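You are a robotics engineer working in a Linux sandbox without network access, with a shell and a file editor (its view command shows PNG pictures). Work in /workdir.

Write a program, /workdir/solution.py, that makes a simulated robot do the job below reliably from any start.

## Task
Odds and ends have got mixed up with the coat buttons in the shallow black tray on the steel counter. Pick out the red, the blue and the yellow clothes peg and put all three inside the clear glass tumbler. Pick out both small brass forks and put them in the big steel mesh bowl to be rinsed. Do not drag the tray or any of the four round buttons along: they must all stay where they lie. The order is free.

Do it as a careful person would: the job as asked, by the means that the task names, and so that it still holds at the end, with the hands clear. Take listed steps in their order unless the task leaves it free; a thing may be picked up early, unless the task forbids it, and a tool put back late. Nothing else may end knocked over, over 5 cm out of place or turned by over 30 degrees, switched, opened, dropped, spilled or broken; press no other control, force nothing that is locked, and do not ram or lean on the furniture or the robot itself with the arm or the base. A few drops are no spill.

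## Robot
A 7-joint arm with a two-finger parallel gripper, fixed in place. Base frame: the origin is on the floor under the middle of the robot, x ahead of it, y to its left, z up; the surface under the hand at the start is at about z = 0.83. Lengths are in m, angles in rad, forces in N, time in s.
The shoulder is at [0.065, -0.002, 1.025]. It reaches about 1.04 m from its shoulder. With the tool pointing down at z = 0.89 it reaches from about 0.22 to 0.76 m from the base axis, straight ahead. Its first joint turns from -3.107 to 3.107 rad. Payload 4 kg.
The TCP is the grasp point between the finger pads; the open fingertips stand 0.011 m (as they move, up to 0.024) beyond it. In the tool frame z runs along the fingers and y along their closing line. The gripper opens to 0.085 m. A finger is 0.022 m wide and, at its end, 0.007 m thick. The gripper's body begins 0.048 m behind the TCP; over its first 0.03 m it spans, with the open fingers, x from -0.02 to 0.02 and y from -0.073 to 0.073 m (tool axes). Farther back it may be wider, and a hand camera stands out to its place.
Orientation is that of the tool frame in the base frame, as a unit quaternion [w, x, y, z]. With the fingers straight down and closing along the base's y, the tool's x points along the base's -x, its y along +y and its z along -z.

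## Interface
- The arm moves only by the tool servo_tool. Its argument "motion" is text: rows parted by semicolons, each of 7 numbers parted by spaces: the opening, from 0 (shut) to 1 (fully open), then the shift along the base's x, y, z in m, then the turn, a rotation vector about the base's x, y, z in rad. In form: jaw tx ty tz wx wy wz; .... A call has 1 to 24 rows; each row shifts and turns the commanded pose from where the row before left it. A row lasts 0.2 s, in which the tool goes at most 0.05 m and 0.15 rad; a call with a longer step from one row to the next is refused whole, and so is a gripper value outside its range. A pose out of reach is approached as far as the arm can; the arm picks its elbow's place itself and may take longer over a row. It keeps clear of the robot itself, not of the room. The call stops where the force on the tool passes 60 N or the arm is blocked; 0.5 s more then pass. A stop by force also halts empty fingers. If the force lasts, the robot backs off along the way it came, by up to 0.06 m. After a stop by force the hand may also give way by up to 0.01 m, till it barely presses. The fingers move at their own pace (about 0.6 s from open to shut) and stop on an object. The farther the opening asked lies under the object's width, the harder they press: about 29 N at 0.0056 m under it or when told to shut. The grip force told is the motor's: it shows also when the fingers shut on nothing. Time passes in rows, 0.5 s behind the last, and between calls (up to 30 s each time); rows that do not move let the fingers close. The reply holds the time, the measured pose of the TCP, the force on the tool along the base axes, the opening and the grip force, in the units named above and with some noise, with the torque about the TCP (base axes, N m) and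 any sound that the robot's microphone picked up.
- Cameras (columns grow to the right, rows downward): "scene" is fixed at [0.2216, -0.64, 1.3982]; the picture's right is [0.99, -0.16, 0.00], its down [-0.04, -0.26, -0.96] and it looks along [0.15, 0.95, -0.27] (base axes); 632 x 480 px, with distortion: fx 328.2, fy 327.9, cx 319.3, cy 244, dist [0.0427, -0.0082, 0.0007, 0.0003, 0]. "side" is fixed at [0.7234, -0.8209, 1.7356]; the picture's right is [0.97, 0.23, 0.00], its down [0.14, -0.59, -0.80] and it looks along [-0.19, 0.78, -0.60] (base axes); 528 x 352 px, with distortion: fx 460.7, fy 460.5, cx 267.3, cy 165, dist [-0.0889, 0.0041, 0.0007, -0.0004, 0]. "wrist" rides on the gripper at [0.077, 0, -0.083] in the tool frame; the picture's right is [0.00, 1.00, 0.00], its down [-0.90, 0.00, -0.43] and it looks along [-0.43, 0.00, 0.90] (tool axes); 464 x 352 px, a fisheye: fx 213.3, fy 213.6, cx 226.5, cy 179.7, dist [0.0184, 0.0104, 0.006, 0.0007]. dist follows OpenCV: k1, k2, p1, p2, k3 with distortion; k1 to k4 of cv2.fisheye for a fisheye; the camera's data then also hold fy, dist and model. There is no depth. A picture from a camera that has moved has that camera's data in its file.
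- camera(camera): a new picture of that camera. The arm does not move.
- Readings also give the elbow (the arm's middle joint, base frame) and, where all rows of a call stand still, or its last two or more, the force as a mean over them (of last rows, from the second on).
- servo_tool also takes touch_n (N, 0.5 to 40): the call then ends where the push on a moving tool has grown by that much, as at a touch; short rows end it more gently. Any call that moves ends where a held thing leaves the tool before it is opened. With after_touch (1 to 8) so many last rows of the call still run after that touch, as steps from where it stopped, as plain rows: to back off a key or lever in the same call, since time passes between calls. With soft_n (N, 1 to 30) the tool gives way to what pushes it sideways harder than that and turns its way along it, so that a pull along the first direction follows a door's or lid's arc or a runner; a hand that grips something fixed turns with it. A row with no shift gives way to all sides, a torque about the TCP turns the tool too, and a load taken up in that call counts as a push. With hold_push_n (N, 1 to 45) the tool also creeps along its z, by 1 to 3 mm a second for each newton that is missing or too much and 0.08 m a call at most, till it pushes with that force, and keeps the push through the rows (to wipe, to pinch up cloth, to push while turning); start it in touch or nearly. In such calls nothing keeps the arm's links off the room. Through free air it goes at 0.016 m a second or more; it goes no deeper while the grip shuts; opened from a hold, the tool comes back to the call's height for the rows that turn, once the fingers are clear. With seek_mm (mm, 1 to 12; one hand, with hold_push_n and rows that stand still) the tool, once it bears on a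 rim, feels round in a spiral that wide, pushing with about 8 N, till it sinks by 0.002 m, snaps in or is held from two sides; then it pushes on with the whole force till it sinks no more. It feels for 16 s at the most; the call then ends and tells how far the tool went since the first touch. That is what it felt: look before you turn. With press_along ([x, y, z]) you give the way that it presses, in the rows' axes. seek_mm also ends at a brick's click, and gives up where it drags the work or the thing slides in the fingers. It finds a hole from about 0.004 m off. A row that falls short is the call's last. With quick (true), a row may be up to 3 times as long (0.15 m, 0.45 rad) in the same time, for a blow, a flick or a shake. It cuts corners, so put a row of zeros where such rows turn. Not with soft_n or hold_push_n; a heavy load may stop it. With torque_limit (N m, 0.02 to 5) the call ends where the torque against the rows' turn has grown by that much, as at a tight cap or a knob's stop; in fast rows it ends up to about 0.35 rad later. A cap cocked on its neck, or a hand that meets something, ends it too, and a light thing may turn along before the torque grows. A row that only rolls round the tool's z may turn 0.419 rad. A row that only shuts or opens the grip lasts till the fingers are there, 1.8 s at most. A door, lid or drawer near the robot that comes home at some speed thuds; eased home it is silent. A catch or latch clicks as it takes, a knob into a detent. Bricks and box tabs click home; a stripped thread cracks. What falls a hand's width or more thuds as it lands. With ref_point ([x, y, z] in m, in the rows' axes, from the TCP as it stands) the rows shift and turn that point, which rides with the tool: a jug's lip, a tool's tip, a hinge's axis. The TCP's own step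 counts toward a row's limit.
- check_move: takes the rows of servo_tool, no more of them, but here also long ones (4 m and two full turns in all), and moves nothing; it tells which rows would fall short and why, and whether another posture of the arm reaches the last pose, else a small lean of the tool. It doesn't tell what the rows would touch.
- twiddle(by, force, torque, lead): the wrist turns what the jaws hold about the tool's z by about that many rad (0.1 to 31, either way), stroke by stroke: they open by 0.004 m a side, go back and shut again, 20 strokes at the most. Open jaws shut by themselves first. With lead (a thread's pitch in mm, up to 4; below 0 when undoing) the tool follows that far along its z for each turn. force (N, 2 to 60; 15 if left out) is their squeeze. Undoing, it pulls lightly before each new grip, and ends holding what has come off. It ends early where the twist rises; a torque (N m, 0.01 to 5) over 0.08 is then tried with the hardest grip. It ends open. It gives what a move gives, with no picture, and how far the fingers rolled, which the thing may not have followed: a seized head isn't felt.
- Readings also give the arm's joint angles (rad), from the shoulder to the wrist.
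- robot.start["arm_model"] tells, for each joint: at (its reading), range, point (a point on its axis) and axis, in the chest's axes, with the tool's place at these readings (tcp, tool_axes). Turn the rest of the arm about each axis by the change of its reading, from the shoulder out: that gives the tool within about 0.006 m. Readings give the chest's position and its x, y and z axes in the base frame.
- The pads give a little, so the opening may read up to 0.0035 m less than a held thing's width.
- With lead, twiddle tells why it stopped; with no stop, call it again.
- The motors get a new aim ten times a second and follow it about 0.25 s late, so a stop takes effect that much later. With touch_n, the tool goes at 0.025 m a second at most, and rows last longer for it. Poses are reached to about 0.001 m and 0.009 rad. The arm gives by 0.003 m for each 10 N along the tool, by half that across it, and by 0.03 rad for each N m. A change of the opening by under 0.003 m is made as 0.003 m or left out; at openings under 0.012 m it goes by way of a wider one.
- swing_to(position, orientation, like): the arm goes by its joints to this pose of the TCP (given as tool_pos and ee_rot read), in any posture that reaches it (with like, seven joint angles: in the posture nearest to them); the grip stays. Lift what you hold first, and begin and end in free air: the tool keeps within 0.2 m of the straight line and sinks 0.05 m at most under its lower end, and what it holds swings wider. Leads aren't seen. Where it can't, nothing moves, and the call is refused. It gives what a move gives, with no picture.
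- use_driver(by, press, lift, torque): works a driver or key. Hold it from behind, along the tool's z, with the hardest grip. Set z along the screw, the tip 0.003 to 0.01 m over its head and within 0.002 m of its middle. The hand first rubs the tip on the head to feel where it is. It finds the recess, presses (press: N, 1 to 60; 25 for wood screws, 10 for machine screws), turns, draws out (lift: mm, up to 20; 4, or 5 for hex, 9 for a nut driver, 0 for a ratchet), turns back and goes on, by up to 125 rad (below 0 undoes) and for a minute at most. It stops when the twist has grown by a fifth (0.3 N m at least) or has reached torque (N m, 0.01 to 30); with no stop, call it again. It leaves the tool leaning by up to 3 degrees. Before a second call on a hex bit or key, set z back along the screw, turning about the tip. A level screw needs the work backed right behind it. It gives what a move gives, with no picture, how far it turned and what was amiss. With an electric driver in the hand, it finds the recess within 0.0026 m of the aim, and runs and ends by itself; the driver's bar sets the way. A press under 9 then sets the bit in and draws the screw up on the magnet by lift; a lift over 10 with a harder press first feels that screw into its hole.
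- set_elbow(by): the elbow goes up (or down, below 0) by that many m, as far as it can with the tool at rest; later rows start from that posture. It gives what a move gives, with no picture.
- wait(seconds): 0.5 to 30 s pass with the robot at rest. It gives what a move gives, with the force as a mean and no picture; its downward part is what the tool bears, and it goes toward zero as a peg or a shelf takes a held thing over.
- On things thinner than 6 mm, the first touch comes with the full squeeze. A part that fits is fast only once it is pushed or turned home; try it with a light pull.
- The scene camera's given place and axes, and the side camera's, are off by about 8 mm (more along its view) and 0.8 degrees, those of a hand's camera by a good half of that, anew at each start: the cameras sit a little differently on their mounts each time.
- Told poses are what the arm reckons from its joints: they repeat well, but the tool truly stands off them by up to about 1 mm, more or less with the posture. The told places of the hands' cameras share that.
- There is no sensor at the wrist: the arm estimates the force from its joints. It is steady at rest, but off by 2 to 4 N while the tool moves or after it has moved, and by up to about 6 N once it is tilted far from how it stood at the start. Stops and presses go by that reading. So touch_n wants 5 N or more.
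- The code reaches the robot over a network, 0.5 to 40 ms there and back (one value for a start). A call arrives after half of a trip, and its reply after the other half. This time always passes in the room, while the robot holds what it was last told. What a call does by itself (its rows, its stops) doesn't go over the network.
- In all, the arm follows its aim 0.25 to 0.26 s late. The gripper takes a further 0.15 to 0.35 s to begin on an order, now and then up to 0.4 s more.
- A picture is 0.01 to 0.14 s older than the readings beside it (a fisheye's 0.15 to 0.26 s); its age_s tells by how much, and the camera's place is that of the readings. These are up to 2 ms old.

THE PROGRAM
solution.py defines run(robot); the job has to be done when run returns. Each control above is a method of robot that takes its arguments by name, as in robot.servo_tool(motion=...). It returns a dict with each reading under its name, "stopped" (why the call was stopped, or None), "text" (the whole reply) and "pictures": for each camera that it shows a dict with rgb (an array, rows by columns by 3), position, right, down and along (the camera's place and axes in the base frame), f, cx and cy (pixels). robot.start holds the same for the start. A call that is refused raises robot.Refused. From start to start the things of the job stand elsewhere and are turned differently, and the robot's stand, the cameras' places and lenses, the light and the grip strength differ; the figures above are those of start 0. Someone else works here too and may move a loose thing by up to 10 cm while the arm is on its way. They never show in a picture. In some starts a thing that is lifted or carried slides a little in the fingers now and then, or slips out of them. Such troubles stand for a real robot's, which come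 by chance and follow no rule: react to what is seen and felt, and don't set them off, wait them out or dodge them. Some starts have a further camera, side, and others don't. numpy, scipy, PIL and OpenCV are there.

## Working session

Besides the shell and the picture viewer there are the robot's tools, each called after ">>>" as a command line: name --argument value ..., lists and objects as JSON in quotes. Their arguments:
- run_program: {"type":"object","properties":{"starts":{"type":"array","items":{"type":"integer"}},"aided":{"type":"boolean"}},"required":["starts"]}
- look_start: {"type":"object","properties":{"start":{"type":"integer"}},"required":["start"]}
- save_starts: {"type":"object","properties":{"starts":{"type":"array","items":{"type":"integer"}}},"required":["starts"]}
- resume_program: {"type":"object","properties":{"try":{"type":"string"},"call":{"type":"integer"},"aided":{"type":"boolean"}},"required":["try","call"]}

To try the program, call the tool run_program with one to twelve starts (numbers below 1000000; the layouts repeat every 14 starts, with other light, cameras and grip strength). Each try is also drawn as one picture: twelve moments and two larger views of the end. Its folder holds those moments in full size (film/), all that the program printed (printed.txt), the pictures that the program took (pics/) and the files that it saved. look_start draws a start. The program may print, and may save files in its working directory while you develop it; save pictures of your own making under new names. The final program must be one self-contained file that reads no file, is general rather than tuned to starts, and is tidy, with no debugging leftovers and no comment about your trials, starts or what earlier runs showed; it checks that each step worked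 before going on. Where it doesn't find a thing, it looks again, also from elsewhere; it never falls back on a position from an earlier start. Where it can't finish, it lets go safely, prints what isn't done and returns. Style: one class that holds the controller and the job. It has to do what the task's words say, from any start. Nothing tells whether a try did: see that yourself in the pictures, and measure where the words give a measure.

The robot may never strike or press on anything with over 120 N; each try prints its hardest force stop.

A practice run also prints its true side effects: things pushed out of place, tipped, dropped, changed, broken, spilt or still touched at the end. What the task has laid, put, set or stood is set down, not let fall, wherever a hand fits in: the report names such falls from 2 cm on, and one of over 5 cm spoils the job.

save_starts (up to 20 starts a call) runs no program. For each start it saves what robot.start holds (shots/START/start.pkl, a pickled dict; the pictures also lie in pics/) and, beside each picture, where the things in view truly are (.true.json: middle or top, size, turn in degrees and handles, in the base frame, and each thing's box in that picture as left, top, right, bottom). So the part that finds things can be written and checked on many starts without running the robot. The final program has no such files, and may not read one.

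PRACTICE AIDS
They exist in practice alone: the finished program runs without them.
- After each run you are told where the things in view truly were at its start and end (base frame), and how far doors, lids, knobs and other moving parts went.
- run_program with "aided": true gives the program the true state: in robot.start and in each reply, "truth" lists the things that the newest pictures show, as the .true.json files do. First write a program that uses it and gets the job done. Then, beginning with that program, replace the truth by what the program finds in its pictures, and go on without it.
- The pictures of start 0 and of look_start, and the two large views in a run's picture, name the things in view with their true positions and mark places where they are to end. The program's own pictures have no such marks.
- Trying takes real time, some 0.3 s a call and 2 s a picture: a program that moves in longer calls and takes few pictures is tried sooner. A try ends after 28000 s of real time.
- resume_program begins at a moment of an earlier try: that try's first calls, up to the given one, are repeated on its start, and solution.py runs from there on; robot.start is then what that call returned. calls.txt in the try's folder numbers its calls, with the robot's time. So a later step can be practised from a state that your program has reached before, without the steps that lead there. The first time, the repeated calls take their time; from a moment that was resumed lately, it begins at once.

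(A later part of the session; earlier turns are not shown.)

>>> run_program --starts '[0,2,3,4,5,6,7,8,9,10,11,12]' --aided true

```text
start 0: the program ran to its end; ended at 20 s after 18 calls; force stops 0; side effects: none; picture: runs/007_start0/film.png
truly, at the start (base frame, m): red clothes peg middle [0.494, 0.077, 0.839], turned -45.0 degrees; glass tumbler middle [0.749, -0.06, 0.885], turned -44.0 degrees; blue clothes peg middle [0.567, 0.013, 0.839], turned 45.0 degrees; yellow clothes peg middle [0.613, 0.193, 0.839], turned 45.0 degrees; brass fruit fork middle [0.672, 0.141, 0.836], turned -15.0 degrees; mesh rinsing bowl middle [0.364, 0.293, 0.893], turned -45.0 degrees; brass fruit fork middle [0.583, 0.11, 0.836], turned -45.0 degrees; grey coat button middle [0.506, 0.025, 0.837], turned -45.0 degrees; white coat button middle [0.523, 0.12, 0.837], turned -45.0 degrees; brown coat button middle [0.643, 0.099, 0.837], turned -45.0 degrees; green coat button middle [0.668, 0.194, 0.837], turned -45.0 degrees; white stew pot lid middle [0.237, 0.647, 1.026], turned -40.0 degrees; small brown pot lid middle [0.53, 0.474, 1.072], turned -45.0 degrees; small brown pot middle [0.53, 0.474, 1.006], turned -45.0 degrees; back right burner knob middle [0.034, 0.279, 0.804], turned to 0.0 degrees (shut 0.0, open 160.0); white stew pot middle [0.237, 0.647, 0.948], turned -40.0 degrees
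truly, at the end (base frame, m): red clothes peg middle [0.494, 0.077, 0.839], turned -45.0 degrees; glass tumbler middle [0.749, -0.06, 0.885], turned -44.0 degrees; blue clothes peg middle [0.567, 0.013, 0.839], turned 45.0 degrees; yellow clothes peg middle [0.613, 0.193, 0.839], turned 45.0 degrees; brass fruit fork middle [0.672, 0.141, 0.836], turned -15.0 degrees; mesh rinsing bowl middle [0.364, 0.293, 0.893], turned -45.0 degrees; brass fruit fork middle [0.583, 0.11, 0.836], turned -45.0 degrees; grey coat button middle [0.506, 0.025, 0.837], turned -45.0 degrees; white coat button middle [0.523, 0.12, 0.837], turned -45.0 degrees; brown coat button middle [0.643, 0.099, 0.837], turned -45.0 degrees; green coat button middle [0.668, 0.194, 0.837], turned -45.0 degrees; dish soap block middle [0.834, -0.141, 0.848], turned -45.0 degrees; soap dish middle [0.834, -0.141, 0.838], turned -45.0 degrees; blue clothes peg one arm middle [0.557, 0.021, 0.839], turned to -0.0 degrees (shut 0.0, open 24.0); pink scouring wad middle [0.787, -0.267, 0.858]; gold noodle pot lid middle [0.948, 0.014, 0.931], turned -25.0 degrees
truly, parts that move: back right burner knob turns from 0 (shut) to 160 (open) degrees: 0 at the start, 0 to 0 on the way, 0 at the end; red clothes peg one arm turns from 0 (shut) to 24 (open) degrees: -0 at the start, -0 to -0 on the way, -0 at the end; blue clothes peg one arm turns from 0 (shut) to 24 (open) degrees: -0 at the start, -0 to -0 on the way, -0 at the end; yellow clothes peg one arm turns from 0 (shut) to 24 (open) degrees: -0 at the start, -0 to -0 on the way, -0 at the end
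ik [-0.1   0.19  0.    1.66 -0.39  1.04  1.04] True
swing 3.9 [0.5308, 0.0561, 1.0721] F [-0.7, 1.4, 0.0] w 0.0852 0.0 q [-0.108, 0.188, -0.009, 1.658, -0.386, 1.045, 1.04] None []
mv 4.6 [0.5309, 0.0561, 1.0721] F [-0.7, 1.3, -0.2] w 0.0852 0.1 q [-0.106, 0.188, -0.009, 1.66, -0.387, 1.044, 1.04] None ['mean force: [-0.76, 1.27, -0.18]']
   err [-0.0002 -0.0002 -0.0001] [0.002 0.001 0.001]
mv 7.3 [0.5766, 0.1105, 0.9998] F [-0.2, -0.2, -1.7] w 0.0852 0.1 q [0.377, 0.51, 0.23, 1.339, -0.065, 1.236, -0.597] None []
   err [-0.001   0.0003 -0.0008] [0.001 0.001 0.   ]
mv 10.7 [0.529, 0.0284, 0.9565] F [-1.6, 3.3, -1.2] w 0.0852 0.1 q [-1.059, 0.7, -0.976, 1.868, -0.33, 0.698, 1.634] None []
   err [-0.0002  0.0002 -0.0004] [ 0.002 -0.002 -0.001]
mv 12.8 [0.5428, 0.1072, 1.024] F [0.1, 0.6, 0.2] w 0.0852 0.2 q [-0.318, 0.592, -0.771, 1.295, 0.232, 1.386, 1.431] None []
   err [-0.0005  0.0008 -0.0009] [-0.005  0.001 -0.001]
mv 15.1 [0.3832, 0.1913, 1.0938] F [0.7, 1.4, -1.3] w 0.0852 0.1 q [-0.4, -0.089, -0.749, 1.822, -0.227, 1.075, 0.504] None []
   err [ 0.      0.0001 -0.0019] [-0.004  0.002 -0.   ]
mv 17.8 [0.6371, -0.0923, 1.0578] F [-0.9, 1.9, -1.1] w 0.0852 0.1 q [-0.682, 0.548, -0.48, 1.278, -0.237, 1.121, 1.155] None []
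   err [ 0.0002  0.0002 -0.0018] [-0.001  0.    -0.006]
mv 19.3 [0.7157, -0.0683, 0.9904] F [-1.5, 0.9, -1.2] w 0.0852 0.1 q [-0.3, 0.621, -0.192, 1.274, -0.089, 0.859, 0.475] None []
   err [ 0.0002  0.0007 -0.0018] [0.001 0.001 0.003]
mv 20.0 [0.7156, -0.0686, 0.9908] F [-1.9, 1.0, -1.3] w 0.0852 0.1 q [-0.302, 0.62, -0.192, 1.276, -0.089, 0.857, 0.476] None ['mean force: [-1.86, 1.06, -1.32]']

start 2: the program ran to its end; ended at 22 s after 18 calls; force stops 0; side effects: none; picture: runs/007_start2/film.png
truly, at the start (base frame, m): red clothes peg middle [0.459, 0.112, 0.839], turned -45.0 degrees; glass tumbler middle [0.704, 0.013, 0.885], turned -1.0 degrees; blue clothes peg middle [0.531, 0.049, 0.839], turned 45.0 degrees; yellow clothes peg middle [0.577, 0.229, 0.839], turned 45.0 degrees; brass fruit fork middle [0.636, 0.177, 0.836], turned -15.0 degrees; mesh rinsing bowl middle [0.329, 0.329, 0.893], turned -45.0 degrees; brass fruit fork middle [0.548, 0.145, 0.836], turned -45.0 degrees; grey coat button middle [0.47, 0.06, 0.837], turned -45.0 degrees; white coat button middle [0.488, 0.156, 0.837], turned -45.0 degrees; brown coat button middle [0.608, 0.135, 0.837], turned -45.0 degrees; green coat button middle [0.633, 0.23, 0.837], turned -45.0 degrees; small brown pot lid middle [0.495, 0.509, 1.072], turned -45.0 degrees; chilli flakes jar middle [0.633, 0.449, 1.182], turned -65.0 degrees; small brown pot middle [0.495, 0.509, 1.006], turned -45.0 degrees; roasted sesame jar middle [0.679, 0.403, 1.182], turned -57.0 degrees; red clothes peg one arm middle [0.466, 0.122, 0.839], turned to -0.0 degrees (shut 0.0, open 24.0)
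truly, at the end (base frame, m): red clothes peg middle [0.459, 0.112, 0.839], turned -45.0 degrees; glass tumbler middle [0.704, 0.013, 0.885], turned -1.0 degrees; blue clothes peg middle [0.531, 0.049, 0.839], turned 45.0 degrees; yellow clothes peg middle [0.577, 0.229, 0.839], turned 45.0 degrees; brass fruit fork middle [0.636, 0.177, 0.836], turned -15.0 degrees; mesh rinsing bowl middle [0.329, 0.329, 0.893], turned -45.0 degrees; brass fruit fork middle [0.548, 0.145, 0.836], turned -45.0 degrees; grey coat button middle [0.47, 0.06, 0.837], turned -45.0 degrees; white coat button middle [0.488, 0.156, 0.837], turned -45.0 degrees; brown coat button middle [0.608, 0.135, 0.837], turned -45.0 degrees; green coat button middle [0.633, 0.23, 0.837], turned -45.0 degrees; dish soap block middle [0.799, -0.106, 0.848], turned -45.0 degrees; blue clothes peg one arm middle [0.522, 0.056, 0.839], turned to -0.0 degrees (shut 0.0, open 24.0); soap dish middle [0.799, -0.106, 0.838], turned -45.0 degrees; baking tray middle [0.548, 0.145, 0.842], turned 45.0 degrees; gold noodle pot lid middle [0.912, 0.05, 0.931], turned -25.0 degrees
truly, parts that move: red clothes peg one arm turns from 0 (shut) to 24 (open) degrees: -0 at the start, -0 to -0 on the way, -0 at the end; blue clothes peg one arm turns from 0 (shut) to 24 (open) degrees: -0 at the start, -0 to -0 on the way, -0 at the end; yellow clothes peg one arm turns from 0 (shut) to 24 (open) degrees: -0 at the start, -0 to -0 on the way, -0 at the end
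ik [-0.01  0.1   0.    1.76 -0.37  0.99  0.95] True
swing 4.9 [0.4949, 0.0924, 1.0717] F [-1.5, 0.6, 0.2] w 0.0853 0.1 q [0.033, 0.098, 0.04, 1.768, -0.372, 0.991, 0.953] None []
mv 5.7 [0.4949, 0.0925, 1.0718] F [-1.5, 0.6, 0.3] w 0.0853 0.1 q [0.033, 0.098, 0.04, 1.768, -0.372, 0.991, 0.953] None ['mean force: [-1.47, 0.64, 0.23]']
   err [-0.0002  0.0002 -0.0004] [-0.002 -0.001  0.   ]
mv 8.5 [0.5413, 0.1466, 1.0004] F [0.5, -0.2, 0.0] w 0.0853 0.1 q [0.524, 0.456, 0.297, 1.435, -0.075, 1.201, -0.67] None []
   err [-0.0003  0.0004 -0.0002] [-0.001 -0.001  0.   ]
mv 12.2 [0.4933, 0.0645, 0.9561] F [-1.4, 0.5, 0.2] w 0.0853 0.0 q [-1.014, 0.569, -0.901, 2.019, -0.567, 0.644, 1.813] None []
   err [ 0.0001  0.0003 -0.0008] [-0.    -0.001 -0.001]
mv 14.4 [0.5074, 0.1425, 1.0242] F [-1.0, 1.3, -0.1] w 0.0853 0.0 q [-0.234, 0.492, -0.684, 1.414, 0.136, 1.311, 1.41] None []
   err [ 0.0001  0.0001 -0.0007] [ 0.002 -0.004 -0.004]
mv 16.8 [0.3469, 0.2273, 1.0936] F [0.6, 0.1, -0.3] w 0.0853 0.1 q [-0.202, -0.136, -0.695, 1.857, -0.208, 1.056, 0.349] None []
   err [-0.0003  0.0001 -0.0021] [ 0.001 -0.002 -0.006]
mv 19.4 [0.6008, -0.0555, 1.0587] F [-1.2, 0.8, 1.2] w 0.0853 0.1 q [-0.578, 0.412, -0.314, 1.456, -0.386, 1.07, 1.237] None []
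   err [-0.0001  0.001  -0.0009] [ 0.    -0.002  0.001]
mv 21.0 [0.6716, 0.0032, 0.9901] F [-0.5, -1.3, 0.6] w 0.0853 0.1 q [-0.136, 0.501, -0.084, 1.478, -0.18, 0.77, 0.501] None []
   err [ 0.0005  0.0013 -0.0021] [ 0.    -0.001 -0.001]
mv 21.8 [0.6714, 0.0028, 0.9906] F [-0.3, -1.3, 0.5] w 0.0853 0.2 q [-0.136, 0.499, -0.084, 1.478, -0.18, 0.768, 0.503] None ['mean force: [-0.41, -1.3, 0.54]']

start 3: the program ran to its end; ended at 26 s after 18 calls; force stops 0; side effects: none; picture: runs/007_start3/film.png
truly, at the start (base frame, m): red clothes peg middle [0.404, -0.345, 0.839], turned -90.0 degrees; glass tumbler middle [0.362, -0.601, 0.885], turned -135.0 degrees; blue clothes peg middle [0.41, -0.441, 0.839], turned 0.0 degrees; yellow clothes peg middle [0.57, -0.346, 0.839], turned 0.0 degrees; brass fruit fork middle [0.575, -0.425, 0.836], turned -60.0 degrees; mesh rinsing bowl middle [0.465, -0.1, 0.893], turned -90.0 degrees; brass fruit fork middle [0.49, -0.385, 0.836], turned -90.0 degrees; grey coat button middle [0.375, -0.39, 0.837], turned -90.0 degrees; white coat button middle [0.455, -0.335, 0.837], turned -90.0 degrees; brown coat button middle [0.525, -0.435, 0.837], turned -90.0 degrees; green coat button middle [0.61, -0.385, 0.837], turned -90.0 degrees; red clothes peg one arm middle [0.416, -0.344, 0.839], turned to -0.0 degrees (shut 0.0, open 24.0); blue clothes peg one arm middle [0.409, -0.429, 0.839], turned to -0.0 degrees (shut 0.0, open 24.0)
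truly, at the end (base frame, m): red clothes peg middle [0.404, -0.345, 0.839], turned -90.0 degrees; glass tumbler middle [0.362, -0.601, 0.885], turned -135.0 degrees; blue clothes peg middle [0.41, -0.441, 0.839], turned 0.0 degrees; yellow clothes peg middle [0.57, -0.346, 0.839], turned 0.0 degrees; brass fruit fork middle [0.575, -0.425, 0.836], turned -60.0 degrees; mesh rinsing bowl middle [0.465, -0.1, 0.893], turned -90.0 degrees; brass fruit fork middle [0.49, -0.385, 0.836], turned -90.0 degrees; grey coat button middle [0.375, -0.39, 0.837], turned -90.0 degrees; white coat button middle [0.455, -0.335, 0.837], turned -90.0 degrees; brown coat button middle [0.525, -0.435, 0.837], turned -90.0 degrees; green coat button middle [0.61, -0.385, 0.837], turned -90.0 degrees; blue clothes peg one arm middle [0.409, -0.429, 0.839], turned to -0.0 degrees (shut 0.0, open 24.0); pink scouring wad middle [0.368, -0.795, 0.858]; dish soap block middle [0.49, -0.74, 0.848], turned -90.0 degrees; soap dish middle [0.49, -0.74, 0.838], turned -90.0 degrees; red clothes peg one arm middle [0.416, -0.344, 0.839], turned to -0.0 degrees (shut 0.0, open 24.0)
truly, parts that move: red clothes peg one arm turns from 0 (shut) to 24 (open) degrees: -0 at the start, -0 to -0 on the way, -0 at the end; blue clothes peg one arm turns from 0 (shut) to 24 (open) degrees: -0 at the start, -0 to -0 on the way, -0 at the end; yellow clothes peg one arm turns from 0 (shut) to 24 (open) degrees: -0 at the start, -0 to -0 on the way, -0 at the end
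ik [-1.05  0.34  0.    1.46 -0.41  1.15  1.18] True
swing 9.5 [0.4155, -0.3852, 1.0723] F [0.1, 0.5, 0.4] w 0.0853 0.0 q [-1.056, 0.339, -0.014, 1.452, -0.407, 1.155, 1.173] None []
mv 10.2 [0.4155, -0.3852, 1.0721] F [0.2, 0.5, 0.5] w 0.0853 0.0 q [-1.056, 0.34, -0.014, 1.452, -0.407, 1.155, 1.173] None ['mean force: [0.12, 0.52, 0.46]']
   err [ 0.0002 -0.0002 -0.0001] [0.004 0.001 0.001]
mv 13.1 [0.4861, -0.3801, 1.0] F [1.0, 1.2, 1.3] w 0.0853 0.1 q [-0.534, 0.609, 0.33, 1.182, -0.161, 1.295, -0.384] None []
   err [-0.0001 -0.0004 -0.0006] [ 0.001 -0.006 -0.   ]
mv 16.5 [0.3942, -0.4034, 0.9563] F [-2.1, 2.4, 1.4] w 0.0853 0.1 q [-1.754, 0.761, -0.752, 1.587, -0.375, 0.934, 1.742] None []
   err [ 0.0002  0.0001 -0.0006] [ 0.    -0.005 -0.001]
mv 18.6 [0.4588, -0.3579, 1.0245] F [1.5, 1.3, 0.6] w 0.0853 0.1 q [-1.121, 0.67, -0.604, 1.094, 0.187, 1.485, 1.646] None []
   err [-0.0005  0.0003 -0.0004] [-0.001 -0.004 -0.005]
mv 21.0 [0.4051, -0.1851, 1.0941] F [1.4, 2.6, 1.5] w 0.0853 0.1 q [-1.203, -0.002, -0.534, 1.768, -0.239, 1.107, 0.745] None []
   err [-0.0009 -0.0001 -0.0016] [-0.004 -0.003 -0.001]
mv 23.6 [0.3841, -0.5651, 1.0576] F [0.3, 3.0, 3.0] w 0.0853 0.1 q [-1.435, 0.745, -0.375, 0.902, -0.237, 1.326, 1.211] None []
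   err [-0.0007 -0.0001 -0.002 ] [ 0.001 -0.002 -0.002]
mv 25.4 [0.3334, -0.579, 0.9916] F [0.7, 0.9, 2.4] w 0.0853 0.1 q [-1.319, 0.583, -0.129, 1.335, -0.206, 0.857, 0.667] None []
   err [-0.0012  0.0006 -0.0006] [-0.006 -0.003 -0.002]
mv 26.1 [0.3334, -0.5793, 0.9914] F [0.7, 1.0, 2.4] w 0.0853 0.1 q [-1.319, 0.583, -0.129, 1.335, -0.206, 0.859, 0.667] None ['mean force: [0.71, 0.97, 2.47]']

start 4: the program ran to its end; ended at 19 s after 18 calls; force stops 0; side effects: none; picture: runs/007_start4/film.png
truly, at the start (base frame, m): red clothes peg middle [0.345, 0.404, 0.839], turned 0.0 degrees; glass tumbler middle [0.586, 0.34, 0.885], turned -85.0 degrees; blue clothes peg middle [0.441, 0.41, 0.839], turned 90.0 degrees; yellow clothes peg middle [0.346, 0.57, 0.839], turned 90.0 degrees; brass fruit fork middle [0.425, 0.575, 0.836], turned 30.0 degrees; mesh rinsing bowl middle [0.1, 0.465, 0.893], turned 0.0 degrees; brass fruit fork middle [0.385, 0.49, 0.836], turned 0.0 degrees; grey coat button middle [0.39, 0.375, 0.837], turned 0.0 degrees; white coat button middle [0.335, 0.455, 0.837], turned 0.0 degrees; brown coat button middle [0.435, 0.525, 0.837], turned 0.0 degrees; green coat button middle [0.385, 0.61, 0.837], turned 0.0 degrees; small brown pot lid middle [0.09, 0.71, 1.072], turned 0.0 degrees; small brown pot middle [0.09, 0.71, 1.006], turned 0.0 degrees; white stew pot lid middle [-0.24, 0.625, 1.026], turned 5.0 degrees; steel plate middle [0.09, 0.71, 0.961], turned 0.0 degrees; chilli flakes jar middle [0.23, 0.765, 1.182], turned -20.0 degrees
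truly, at the end (base frame, m): red clothes peg middle [0.345, 0.404, 0.839], turned 0.0 degrees; glass tumbler middle [0.586, 0.34, 0.885], turned -85.0 degrees; blue clothes peg middle [0.441, 0.41, 0.839], turned 90.0 degrees; yellow clothes peg middle [0.346, 0.57, 0.839], turned 90.0 degrees; brass fruit fork middle [0.425, 0.575, 0.836], turned 30.0 degrees; mesh rinsing bowl middle [0.1, 0.465, 0.893], turned 0.0 degrees; brass fruit fork middle [0.385, 0.49, 0.836], turned 0.0 degrees; grey coat button middle [0.39, 0.375, 0.837], turned 0.0 degrees; white coat button middle [0.335, 0.455, 0.837], turned 0.0 degrees; brown coat button middle [0.435, 0.525, 0.837], turned 0.0 degrees; green coat button middle [0.385, 0.61, 0.837], turned 0.0 degrees; blue clothes peg one arm middle [0.429, 0.409, 0.839], turned to -0.0 degrees (shut 0.0, open 24.0); pink scouring wad middle [0.795, 0.368, 0.858]; dish soap block middle [0.74, 0.49, 0.848], turned 0.0 degrees; red clothes peg one arm middle [0.344, 0.416, 0.839], turned to -0.0 degrees (shut 0.0, open 24.0); soap dish middle [0.74, 0.49, 0.838], turned 0.0 degrees
truly, parts that move: red clothes peg one arm turns from 0 (shut) to 24 (open) degrees: -0 at the start, -0 to -0 on the way, -0 at the end; blue clothes peg one arm turns from 0 (shut) to 24 (open) degrees: -0 at the start, -0 to -0 on the way, -0 at the end; yellow clothes peg one arm turns from 0 (shut) to 24 (open) degrees: -0 at the start, -0 to -0 on the way, -0 at the end
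ik [ 0.72  0.3   0.    1.5  -0.37  1.07  0.99] True
swing 3.2 [0.3854, 0.4151, 1.0718] F [-1.4, -0.7, 0.9] w 0.0852 0.0 q [0.689, 0.305, -0.033, 1.504, -0.365, 1.061, 0.984] None []
mv 3.9 [0.3847, 0.4156, 1.072] F [-1.5, -0.7, 0.9] w 0.0852 0.1 q [0.691, 0.304, -0.033, 1.504, -0.363, 1.059, 0.984] None ['mean force: [-1.48, -0.77, 0.85]']
   err [-0.0003  0.0003 -0.0002] [ 0.003 -0.     0.   ]
mv 6.6 [0.3799, 0.4867, 1.0004] F [-0.9, -3.3, 1.9] w 0.0852 0.0 q [1.161, 0.644, 0.288, 1.112, -0.124, 1.333, -0.562] None []
   err [ 0.0002  0.0005 -0.0002] [-0.001 -0.002  0.001]
mv 9.9 [0.4037, 0.3936, 0.9567] F [-1.8, -0.6, -1.6] w 0.0852 0.1 q [-0.133, 0.754, -0.902, 1.714, -0.307, 0.733, 1.578] None []
   err [ 0.0002 -0.0004 -0.0002] [0.007 0.001 0.   ]
mv 12.1 [0.3576, 0.4596, 1.0242] F [0.5, -0.7, -0.4] w 0.0852 0.1 q [0.581, 0.702, -0.686, 1.07, 0.25, 1.482, 1.454] None []
   err [-0.0006  0.0003 -0.0007] [-0.003  0.001 -0.004]
mv 14.4 [0.1849, 0.4056, 1.0939] F [0.0, -1.1, -0.4] w 0.0852 0.0 q [0.567, 0.065, -0.644, 1.714, -0.094, 1.047, 0.398] None []
   err [-0.0001 -0.0004 -0.0018] [ 0.004 -0.002 -0.003]
mv 17.0 [0.5652, 0.3832, 1.058] F [-2.4, -1.1, -1.2] w 0.0852 0.0 q [0.194, 0.665, -0.476, 1.075, -0.171, 1.183, 1.073] None []
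   err [ 0.0002 -0.0016 -0.0016] [-0.     0.003  0.001]
mv 18.8 [0.5667, 0.3101, 0.9913] F [-1.8, -0.3, 0.1] w 0.0852 0.3 q [0.271, 0.489, -0.25, 1.511, -0.131, 0.777, 0.579] None []
   err [ 0.0002 -0.0012 -0.0009] [0.002 0.004 0.001]
mv 19.5 [0.5667, 0.3103, 0.9911] F [-1.8, -0.2, 0.1] w 0.0852 0.0 q [0.271, 0.489, -0.25, 1.51, -0.131, 0.777, 0.579] None ['mean force: [-1.78, -0.29, 0.09]']

start 5: the program ran to its end; ended at 28 s after 18 calls; force stops 0; side effects: none; picture: runs/007_start5/film.png
truly, at the start (base frame, m): red clothes peg middle [0.459, 0.112, 0.839], turned -45.0 degrees; glass tumbler middle [0.597, -0.076, 0.885], turned -57.0 degrees; blue clothes peg middle [0.531, 0.049, 0.839], turned 45.0 degrees; yellow clothes peg middle [0.577, 0.229, 0.839], turned 45.0 degrees; brass fruit fork middle [0.636, 0.177, 0.836], turned -15.0 degrees; mesh rinsing bowl middle [0.329, 0.329, 0.893], turned -45.0 degrees; brass fruit fork middle [0.548, 0.145, 0.836], turned -45.0 degrees; grey coat button middle [0.47, 0.06, 0.837], turned -45.0 degrees; white coat button middle [0.488, 0.156, 0.837], turned -45.0 degrees; brown coat button middle [0.608, 0.135, 0.837], turned -45.0 degrees; green coat button middle [0.633, 0.23, 0.837], turned -45.0 degrees; blue clothes peg one arm middle [0.522, 0.056, 0.839], turned to -0.0 degrees (shut 0.0, open 24.0); red clothes peg one arm middle [0.466, 0.122, 0.839], turned to -0.0 degrees (shut 0.0, open 24.0); pink scouring wad middle [0.752, -0.231, 0.858]
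truly, at the end (base frame, m): red clothes peg middle [0.459, 0.112, 0.839], turned -45.0 degrees; glass tumbler middle [0.597, -0.076, 0.885], turned -57.0 degrees; blue clothes peg middle [0.531, 0.049, 0.839], turned 45.0 degrees; yellow clothes peg middle [0.577, 0.229, 0.839], turned 45.0 degrees; brass fruit fork middle [0.636, 0.177, 0.836], turned -15.0 degrees; mesh rinsing bowl middle [0.329, 0.329, 0.893], turned -45.0 degrees; brass fruit fork middle [0.548, 0.145, 0.836], turned -45.0 degrees; grey coat button middle [0.47, 0.06, 0.837], turned -45.0 degrees; white coat button middle [0.488, 0.156, 0.837], turned -45.0 degrees; brown coat button middle [0.608, 0.135, 0.837], turned -45.0 degrees; green coat button middle [0.633, 0.23, 0.837], turned -45.0 degrees; blue clothes peg one arm middle [0.522, 0.056, 0.839], turned to -0.0 degrees (shut 0.0, open 24.0); red clothes peg one arm middle [0.466, 0.122, 0.839], turned to -0.0 degrees (shut 0.0, open 24.0); pink scouring wad middle [0.752, -0.231, 0.858]; dish soap block middle [0.799, -0.106, 0.848], turned -45.0 degrees; baking tray middle [0.548, 0.145, 0.842], turned 45.0 degrees
truly, parts that move: blue clothes peg one arm turns from 0 (shut) to 24 (open) degrees: -0 at the start, -0 to -0 on the way, -0 at the end; red clothes peg one arm turns from 0 (shut) to 24 (open) degrees: -0 at the start, -0 to -0 on the way, -0 at the end; yellow clothes peg one arm turns from 0 (shut) to 24 (open) degrees: -0 at the start, -0 to -0 on the way, -0 at the end
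ik [-0.    0.1   0.    1.76 -0.37  0.99  0.95] True
swing 10.9 [0.4954, 0.0926, 1.0726] F [-0.6, -0.3, -1.8] w 0.0853 0.1 q [-0.077, 0.105, -0.084, 1.756, -0.347, 0.995, 0.93] None []
mv 11.6 [0.4954, 0.0925, 1.0725] F [-0.7, -0.3, -1.6] w 0.0853 0.0 q [-0.077, 0.105, -0.084, 1.756, -0.347, 0.995, 0.93] None ['mean force: [-0.7, -0.32, -1.58]']
   err [0.0003 0.0002 0.0003] [-0.004  0.005  0.003]
mv 14.4 [0.541, 0.1468, 1.0001] F [-0.4, 1.4, -0.6] w 0.0853 0.0 q [0.511, 0.454, 0.279, 1.436, -0.068, 1.201, -0.681] None []
   err [-0.0006  0.0006 -0.0005] [-0.002 -0.003 -0.004]
mv 18.0 [0.4933, 0.0645, 0.9561] F [-0.7, 1.0, 1.0] w 0.0853 0.0 q [-1.016, 0.569, -0.901, 2.021, -0.572, 0.642, 1.822] None []
   err [ 0.0001  0.0003 -0.0008] [-0.002 -0.004 -0.   ]
mv 20.2 [0.5075, 0.1426, 1.0243] F [-0.2, 0.4, -0.4] w 0.0853 0.0 q [-0.23, 0.492, -0.682, 1.412, 0.136, 1.312, 1.412] None []
   err [ 0.0002  0.0002 -0.0006] [-0.002 -0.002 -0.001]
mv 22.5 [0.3468, 0.2275, 1.0939] F [0.1, -0.5, -0.2] w 0.0853 0.1 q [-0.202, -0.134, -0.696, 1.855, -0.206, 1.058, 0.349] None []
   err [-0.0004  0.0003 -0.0018] [ 0.001 -0.003 -0.002]
mv 25.2 [0.601, -0.056, 1.0582] F [-1.3, 0.3, 0.0] w 0.0853 0.1 q [-0.572, 0.41, -0.309, 1.456, -0.384, 1.068, 1.237] None []
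   err [ 0.0001  0.0005 -0.0014] [-0.004 -0.001 -0.003]
mv 26.9 [0.5635, -0.083, 0.9913] F [-0.9, 0.5, 0.0] w 0.0853 0.0 q [-0.389, 0.293, -0.126, 1.801, -0.267, 0.681, 0.679] None []
   err [ 0.0003  0.0009 -0.0009] [-0.002 -0.    -0.006]
mv 27.6 [0.5636, -0.083, 0.9916] F [-0.8, 0.4, 0.0] w 0.0853 0.0 q [-0.389, 0.293, -0.126, 1.799, -0.267, 0.681, 0.681] None ['mean force: [-0.87, 0.36, -0.03]']

start 6: the program ran to its end; ended at 28 s after 18 calls; force stops 0; side effects: none; picture: runs/007_start6/film.png
truly, at the start (base frame, m): red clothes peg middle [0.404, -0.345, 0.839], turned -90.0 degrees; glass tumbler middle [0.391, -0.608, 0.885], turned -12.0 degrees; blue clothes peg middle [0.41, -0.441, 0.839], turned 0.0 degrees; yellow clothes peg middle [0.57, -0.346, 0.839], turned 0.0 degrees; brass fruit fork middle [0.575, -0.425, 0.836], turned -60.0 degrees; mesh rinsing bowl middle [0.465, -0.1, 0.893], turned -90.0 degrees; brass fruit fork middle [0.49, -0.385, 0.836], turned -90.0 degrees; grey coat button middle [0.375, -0.39, 0.837], turned -90.0 degrees; white coat button middle [0.455, -0.335, 0.837], turned -90.0 degrees; brown coat button middle [0.525, -0.435, 0.837], turned -90.0 degrees; green coat button middle [0.61, -0.385, 0.837], turned -90.0 degrees; small brown pot lid middle [0.71, -0.09, 1.072], turned -90.0 degrees; small brown pot middle [0.71, -0.09, 1.006], turned -90.0 degrees; chilli flakes jar middle [0.765, -0.23, 1.182], turned -110.0 degrees; red clothes peg one arm middle [0.416, -0.344, 0.839], turned to -0.0 degrees (shut 0.0, open 24.0); roasted sesame jar middle [0.765, -0.295, 1.182], turned -102.0 degrees
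truly, at the end (base frame, m): red clothes peg middle [0.404, -0.345, 0.839], turned -90.0 degrees; glass tumbler middle [0.391, -0.608, 0.885], turned -12.0 degrees; blue clothes peg middle [0.41, -0.441, 0.839], turned 0.0 degrees; yellow clothes peg middle [0.57, -0.346, 0.839], turned 0.0 degrees; brass fruit fork middle [0.575, -0.425, 0.836], turned -60.0 degrees; mesh rinsing bowl middle [0.465, -0.1, 0.893], turned -90.0 degrees; brass fruit fork middle [0.49, -0.385, 0.836], turned -90.0 degrees; grey coat button middle [0.375, -0.39, 0.837], turned -90.0 degrees; white coat button middle [0.455, -0.335, 0.837], turned -90.0 degrees; brown coat button middle [0.525, -0.435, 0.837], turned -90.0 degrees; green coat button middle [0.61, -0.385, 0.837], turned -90.0 degrees; blue clothes peg one arm middle [0.409, -0.429, 0.839], turned to -0.0 degrees (shut 0.0, open 24.0); dish soap block middle [0.49, -0.74, 0.848], turned -90.0 degrees; pink scouring wad middle [0.368, -0.795, 0.858]; soap dish middle [0.49, -0.74, 0.838], turned -90.0 degrees; baking tray middle [0.49, -0.385, 0.842], turned 0.0 degrees
truly, parts that move: red clothes peg one arm turns from 0 (shut) to 24 (open) degrees: -0 at the start, -0 to -0 on the way, -0 at the end; blue clothes peg one arm turns from 0 (shut) to 24 (open) degrees: -0 at the start, -0 to -0 on the way, -0 at the end; yellow clothes peg one arm turns from 0 (shut) to 24 (open) degrees: -0 at the start, -0 to -0 on the way, -0 at the end
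ik [-1.05  0.34  0.    1.46 -0.41  1.15  1.18] True
swing 11.8 [0.4149, -0.3847, 1.0717] F [-1.0, -2.4, 1.6] w 0.0852 0.1 q [-1.026, 0.335, 0.033, 1.463, -0.431, 1.154, 1.194] None []
mv 12.6 [0.415, -0.3847, 1.0719] F [-0.9, -2.4, 1.4] w 0.0852 0.0 q [-1.025, 0.335, 0.033, 1.463, -0.429, 1.154, 1.194] None ['mean force: [-0.98, -2.39, 1.54]']
   err [-0.0003  0.0003 -0.0003] [ 0.002 -0.003  0.   ]
mv 15.3 [0.4865, -0.3803, 1.0005] F [-0.7, -0.2, -0.2] w 0.0852 0.1 q [-0.51, 0.616, 0.375, 1.173, -0.182, 1.309, -0.372] None []
   err [ 0.0003 -0.0006 -0.0001] [-0.002  0.003 -0.002]
mv 18.8 [0.3935, -0.4039, 0.956] F [0.5, -4.0, 1.2] w 0.0852 0.1 q [-1.752, 0.759, -0.745, 1.583, -0.379, 0.939, 1.745] None []
   err [-0.0005 -0.0004 -0.0009] [ 0.    -0.005 -0.001]
mv 21.0 [0.4589, -0.358, 1.0242] F [-0.5, -2.8, -0.8] w 0.0852 0.0 q [-1.115, 0.675, -0.6, 1.084, 0.185, 1.496, 1.653] None []
   err [-0.0004  0.0002 -0.0007] [ 0.005  0.002 -0.002]
mv 23.3 [0.4052, -0.1849, 1.0942] F [-0.1, -3.2, 0.7] w 0.0852 0.1 q [-1.199, 0.002, -0.531, 1.763, -0.241, 1.112, 0.744] None []
   err [-0.0008  0.0001 -0.0015] [ 0.003 -0.001 -0.004]
mv 26.0 [0.3832, -0.5648, 1.0578] F [0.2, -4.0, 2.2] w 0.0852 0.2 q [-1.431, 0.747, -0.367, 0.894, -0.241, 1.337, 1.216] None []
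   err [-0.0016  0.0002 -0.0018] [0.001 0.002 0.002]
mv 27.7 [0.3618, -0.5867, 0.9909] F [-0.2, -1.5, 1.2] w 0.0852 0.0 q [-1.281, 0.63, -0.143, 1.253, -0.173, 0.892, 0.621] None []
   err [-0.0014  0.0005 -0.0013] [0.001 0.    0.001]
mv 28.4 [0.3618, -0.5868, 0.9909] F [-0.6, -1.6, 1.1] w 0.0852 0.0 q [-1.281, 0.63, -0.143, 1.251, -0.173, 0.892, 0.623] None ['mean force: [-0.41, -1.63, 1.16]']

start 7: the program ran to its end; ended at 28 s after 18 calls; force stops 0; side effects: none; picture: runs/007_start7/film.png
truly, at the start (base frame, m): red clothes peg middle [0.494, 0.077, 0.839], turned -45.0 degrees; glass tumbler middle [0.695, -0.138, 0.885], turned -133.0 degrees; blue clothes peg middle [0.567, 0.013, 0.839], turned 45.0 degrees; yellow clothes peg middle [0.613, 0.194, 0.839], turned 45.0 degrees; brass fruit fork middle [0.672, 0.142, 0.836], turned -15.0 degrees; mesh rinsing bowl middle [0.364, 0.294, 0.893], turned -45.0 degrees; brass fruit fork middle [0.583, 0.11, 0.836], turned -45.0 degrees; grey coat button middle [0.506, 0.025, 0.837], turned -45.0 degrees; white coat button middle [0.523, 0.12, 0.837], turned -45.0 degrees; brown coat button middle [0.643, 0.099, 0.837], turned -45.0 degrees; green coat button middle [0.668, 0.195, 0.837], turned -45.0 degrees
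truly, at the end (base frame, m): red clothes peg middle [0.494, 0.077, 0.839], turned -45.0 degrees; glass tumbler middle [0.695, -0.138, 0.885], turned -133.0 degrees; blue clothes peg middle [0.567, 0.013, 0.839], turned 45.0 degrees; yellow clothes peg middle [0.613, 0.194, 0.839], turned 45.0 degrees; brass fruit fork middle [0.672, 0.142, 0.836], turned -15.0 degrees; mesh rinsing bowl middle [0.364, 0.294, 0.893], turned -45.0 degrees; brass fruit fork middle [0.583, 0.11, 0.836], turned -45.0 degrees; grey coat button middle [0.506, 0.025, 0.837], turned -45.0 degrees; white coat button middle [0.523, 0.12, 0.837], turned -45.0 degrees; brown coat button middle [0.643, 0.099, 0.837], turned -45.0 degrees; green coat button middle [0.668, 0.195, 0.837], turned -45.0 degrees; pink scouring wad middle [0.787, -0.267, 0.858]; dish soap block middle [0.834, -0.141, 0.848], turned -45.0 degrees; soap dish middle [0.834, -0.141, 0.838], turned -45.0 degrees; blue clothes peg one arm middle [0.557, 0.021, 0.839], turned to -0.0 degrees (shut 0.0, open 24.0); baking tray middle [0.583, 0.11, 0.842], turned 45.0 degrees
truly, parts that move: red clothes peg one arm turns from 0 (shut) to 24 (open) degrees: -0 at the start, -0 to -0 on the way, -0 at the end; blue clothes peg one arm turns from 0 (shut) to 24 (open) degrees: -0 at the start, -0 to -0 on the way, -0 at the end; yellow clothes peg one arm turns from 0 (shut) to 24 (open) degrees: -0 at the start, -0 to -0 on the way, -0 at the end
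ik [-0.1   0.19  0.    1.66 -0.39  1.04  1.04] True
swing 10.9 [0.5313, 0.0564, 1.0724] F [1.3, 0.0, 1.2] w 0.0851 0.1 q [-0.093, 0.188, 0.005, 1.656, -0.384, 1.045, 1.031] None []
mv 11.7 [0.5313, 0.0563, 1.0726] F [1.3, 0.0, 1.2] w 0.0851 0.1 q [-0.093, 0.187, 0.005, 1.656, -0.384, 1.045, 1.031] None ['mean force: [1.3, 0.07, 1.19]']
   err [ 0.0002 -0.      0.0004] [-0.002  0.004 -0.004]
mv 14.5 [0.5773, 0.1097, 1.0001] F [1.2, 0.3, -0.1] w 0.0851 0.1 q [0.384, 0.511, 0.241, 1.337, -0.07, 1.237, -0.597] None []
   err [-0.0003 -0.0005 -0.0005] [-0.     0.003 -0.006]
mv 17.9 [0.5295, 0.0281, 0.9562] F [1.3, 0.8, 2.7] w 0.0851 0.0 q [-1.056, 0.7, -0.972, 1.864, -0.333, 0.702, 1.639] None []
   err [ 0.0003 -0.0001 -0.0007] [ 0.002 -0.003  0.002]
mv 20.1 [0.5433, 0.107, 1.0243] F [2.2, -1.3, 0.6] w 0.0851 0.1 q [-0.321, 0.588, -0.77, 1.302, 0.227, 1.377, 1.431] None []
   err [ 0.      0.0006 -0.0006] [ 0.002 -0.004 -0.007]
mv 22.4 [0.3829, 0.1919, 1.0941] F [0.8, -0.3, 0.3] w 0.0851 0.0 q [-0.394, -0.093, -0.745, 1.826, -0.227, 1.072, 0.501] None []
   err [-0.0003  0.0007 -0.0016] [-0.004 -0.003 -0.003]
mv 25.1 [0.6365, -0.092, 1.0582] F [1.6, -0.6, 0.7] w 0.0851 0.0 q [-0.688, 0.546, -0.483, 1.281, -0.237, 1.117, 1.157] None []
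   err [-0.0004  0.0005 -0.0014] [-0.001 -0.002 -0.004]
mv 26.8 [0.6612, -0.1439, 0.9904] F [0.7, 0.3, 0.8] w 0.0851 0.0 q [-0.471, 0.536, -0.208, 1.428, -0.136, 0.805, 0.571] None []
   err [ 0.0003  0.0005 -0.0018] [ 0.001 -0.001 -0.005]
mv 27.5 [0.6612, -0.144, 0.9908] F [0.7, 0.3, 0.7] w 0.0851 0.0 q [-0.471, 0.536, -0.208, 1.428, -0.136, 0.805, 0.571] None ['mean force: [0.69, 0.32, 0.74]']

start 8: the program ran to its end; ended at 25 s after 18 calls; force stops 0; side effects: none; picture: runs/007_start8/film.png
truly, at the start (base frame, m): red clothes peg middle [0.404, -0.345, 0.839], turned -90.0 degrees; glass tumbler middle [0.345, -0.635, 0.885], turned 89.0 degrees; blue clothes peg middle [0.41, -0.441, 0.839], turned 0.0 degrees; yellow clothes peg middle [0.57, -0.346, 0.839], turned 0.0 degrees; brass fruit fork middle [0.575, -0.425, 0.836], turned -60.0 degrees; mesh rinsing bowl middle [0.465, -0.1, 0.893], turned -90.0 degrees; brass fruit fork middle [0.49, -0.385, 0.836], turned -90.0 degrees; grey coat button middle [0.375, -0.39, 0.837], turned -90.0 degrees; white coat button middle [0.455, -0.335, 0.837], turned -90.0 degrees; brown coat button middle [0.525, -0.435, 0.837], turned -90.0 degrees; green coat button middle [0.61, -0.385, 0.837], turned -90.0 degrees
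truly, at the end (base frame, m): red clothes peg middle [0.404, -0.345, 0.839], turned -90.0 degrees; glass tumbler middle [0.345, -0.635, 0.885], turned 89.0 degrees; blue clothes peg middle [0.41, -0.441, 0.839], turned 0.0 degrees; yellow clothes peg middle [0.57, -0.346, 0.839], turned 0.0 degrees; brass fruit fork middle [0.575, -0.425, 0.836], turned -60.0 degrees; mesh rinsing bowl middle [0.465, -0.1, 0.893], turned -90.0 degrees; brass fruit fork middle [0.49, -0.385, 0.836], turned -90.0 degrees; grey coat button middle [0.375, -0.39, 0.837], turned -90.0 degrees; white coat button middle [0.455, -0.335, 0.837], turned -90.0 degrees; brown coat button middle [0.525, -0.435, 0.837], turned -90.0 degrees; green coat button middle [0.61, -0.385, 0.837], turned -90.0 degrees; pink scouring wad middle [0.368, -0.796, 0.858]; blue clothes peg one arm middle [0.409, -0.429, 0.839], turned to -0.0 degrees (shut 0.0, open 24.0); dish soap block middle [0.49, -0.74, 0.848], turned -90.0 degrees; soap dish middle [0.49, -0.74, 0.838], turned -90.0 degrees; red clothes peg one arm middle [0.416, -0.344, 0.839], turned to -0.0 degrees (shut 0.0, open 24.0)
truly, parts that move: red clothes peg one arm turns from 0 (shut) to 24 (open) degrees: -0 at the start, -0 to -0 on the way, -0 at the end; blue clothes peg one arm turns from 0 (shut) to 24 (open) degrees: -0 at the start, -0 to -0 on the way, -0 at the end; yellow clothes peg one arm turns from 0 (shut) to 24 (open) degrees: -0 at the start, -0 to -0 on the way, -0 at the end
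ik [-1.05  0.34  0.    1.46 -0.41  1.15  1.18] True
swing 8.6 [0.4153, -0.3852, 1.0724] F [-1.9, 0.1, 1.9] w 0.0853 0.0 q [-1.058, 0.337, -0.021, 1.454, -0.396, 1.148, 1.162] None []
mv 9.3 [0.4152, -0.3852, 1.0723] F [-1.9, 0.1, 1.8] w 0.0853 0.0 q [-1.058, 0.337, -0.021, 1.454, -0.396, 1.148, 1.162] None ['mean force: [-1.9, 0.07, 1.8]']
   err [-0.0001 -0.0002  0.0001] [-0.001  0.005 -0.004]
mv 12.1 [0.4862, -0.3797, 1.0007] F [-1.3, -1.1, -0.2] w 0.0853 0.1 q [-0.538, 0.611, 0.323, 1.175, -0.154, 1.302, -0.389] None []
   err [-0.      0.      0.0001] [-0. -0. -0.]
mv 15.6 [0.3941, -0.4036, 0.956] F [-1.5, -1.3, 2.0] w 0.0853 0.1 q [-1.752, 0.759, -0.75, 1.585, -0.372, 0.934, 1.74] None []
   err [ 0.0001 -0.0001 -0.0009] [-0.    -0.002 -0.001]
mv 17.8 [0.4589, -0.3577, 1.0242] F [0.0, -1.2, 0.9] w 0.0853 0.0 q [-1.121, 0.67, -0.604, 1.094, 0.187, 1.485, 1.644] None []
   err [-0.0004  0.0005 -0.0007] [-0.002 -0.002 -0.008]
mv 20.1 [0.4055, -0.1851, 1.0941] F [-0.8, -1.6, 1.9] w 0.0853 0.1 q [-1.203, 0.0, -0.532, 1.766, -0.241, 1.11, 0.742] None []
   err [-0.0005 -0.0001 -0.0016] [ 0.003 -0.001 -0.006]
mv 22.7 [0.3838, -0.5646, 1.0571] F [-2.1, 0.1, 1.4] w 0.0853 0.1 q [-1.429, 0.747, -0.368, 0.895, -0.239, 1.335, 1.21] None []
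   err [-0.001   0.0004 -0.0025] [ 0.004  0.004 -0.001]
mv 24.4 [0.317, -0.6128, 0.9908] F [-2.3, -0.2, 0.1] w 0.0853 0.1 q [-1.363, 0.649, -0.143, 1.216, -0.185, 0.92, 0.66] None []
   err [-0.0012  0.0001 -0.0014] [ 0.005 -0.    -0.001]
mv 25.2 [0.3173, -0.6129, 0.991] F [-2.2, -0.2, 0.5] w 0.0853 0.1 q [-1.363, 0.649, -0.143, 1.216, -0.185, 0.92, 0.661] None ['mean force: [-2.27, -0.21, 0.41]']

start 9: the program ran to its end; ended at 25 s after 18 calls; force stops 0; side effects: none; picture: runs/007_start9/film.png
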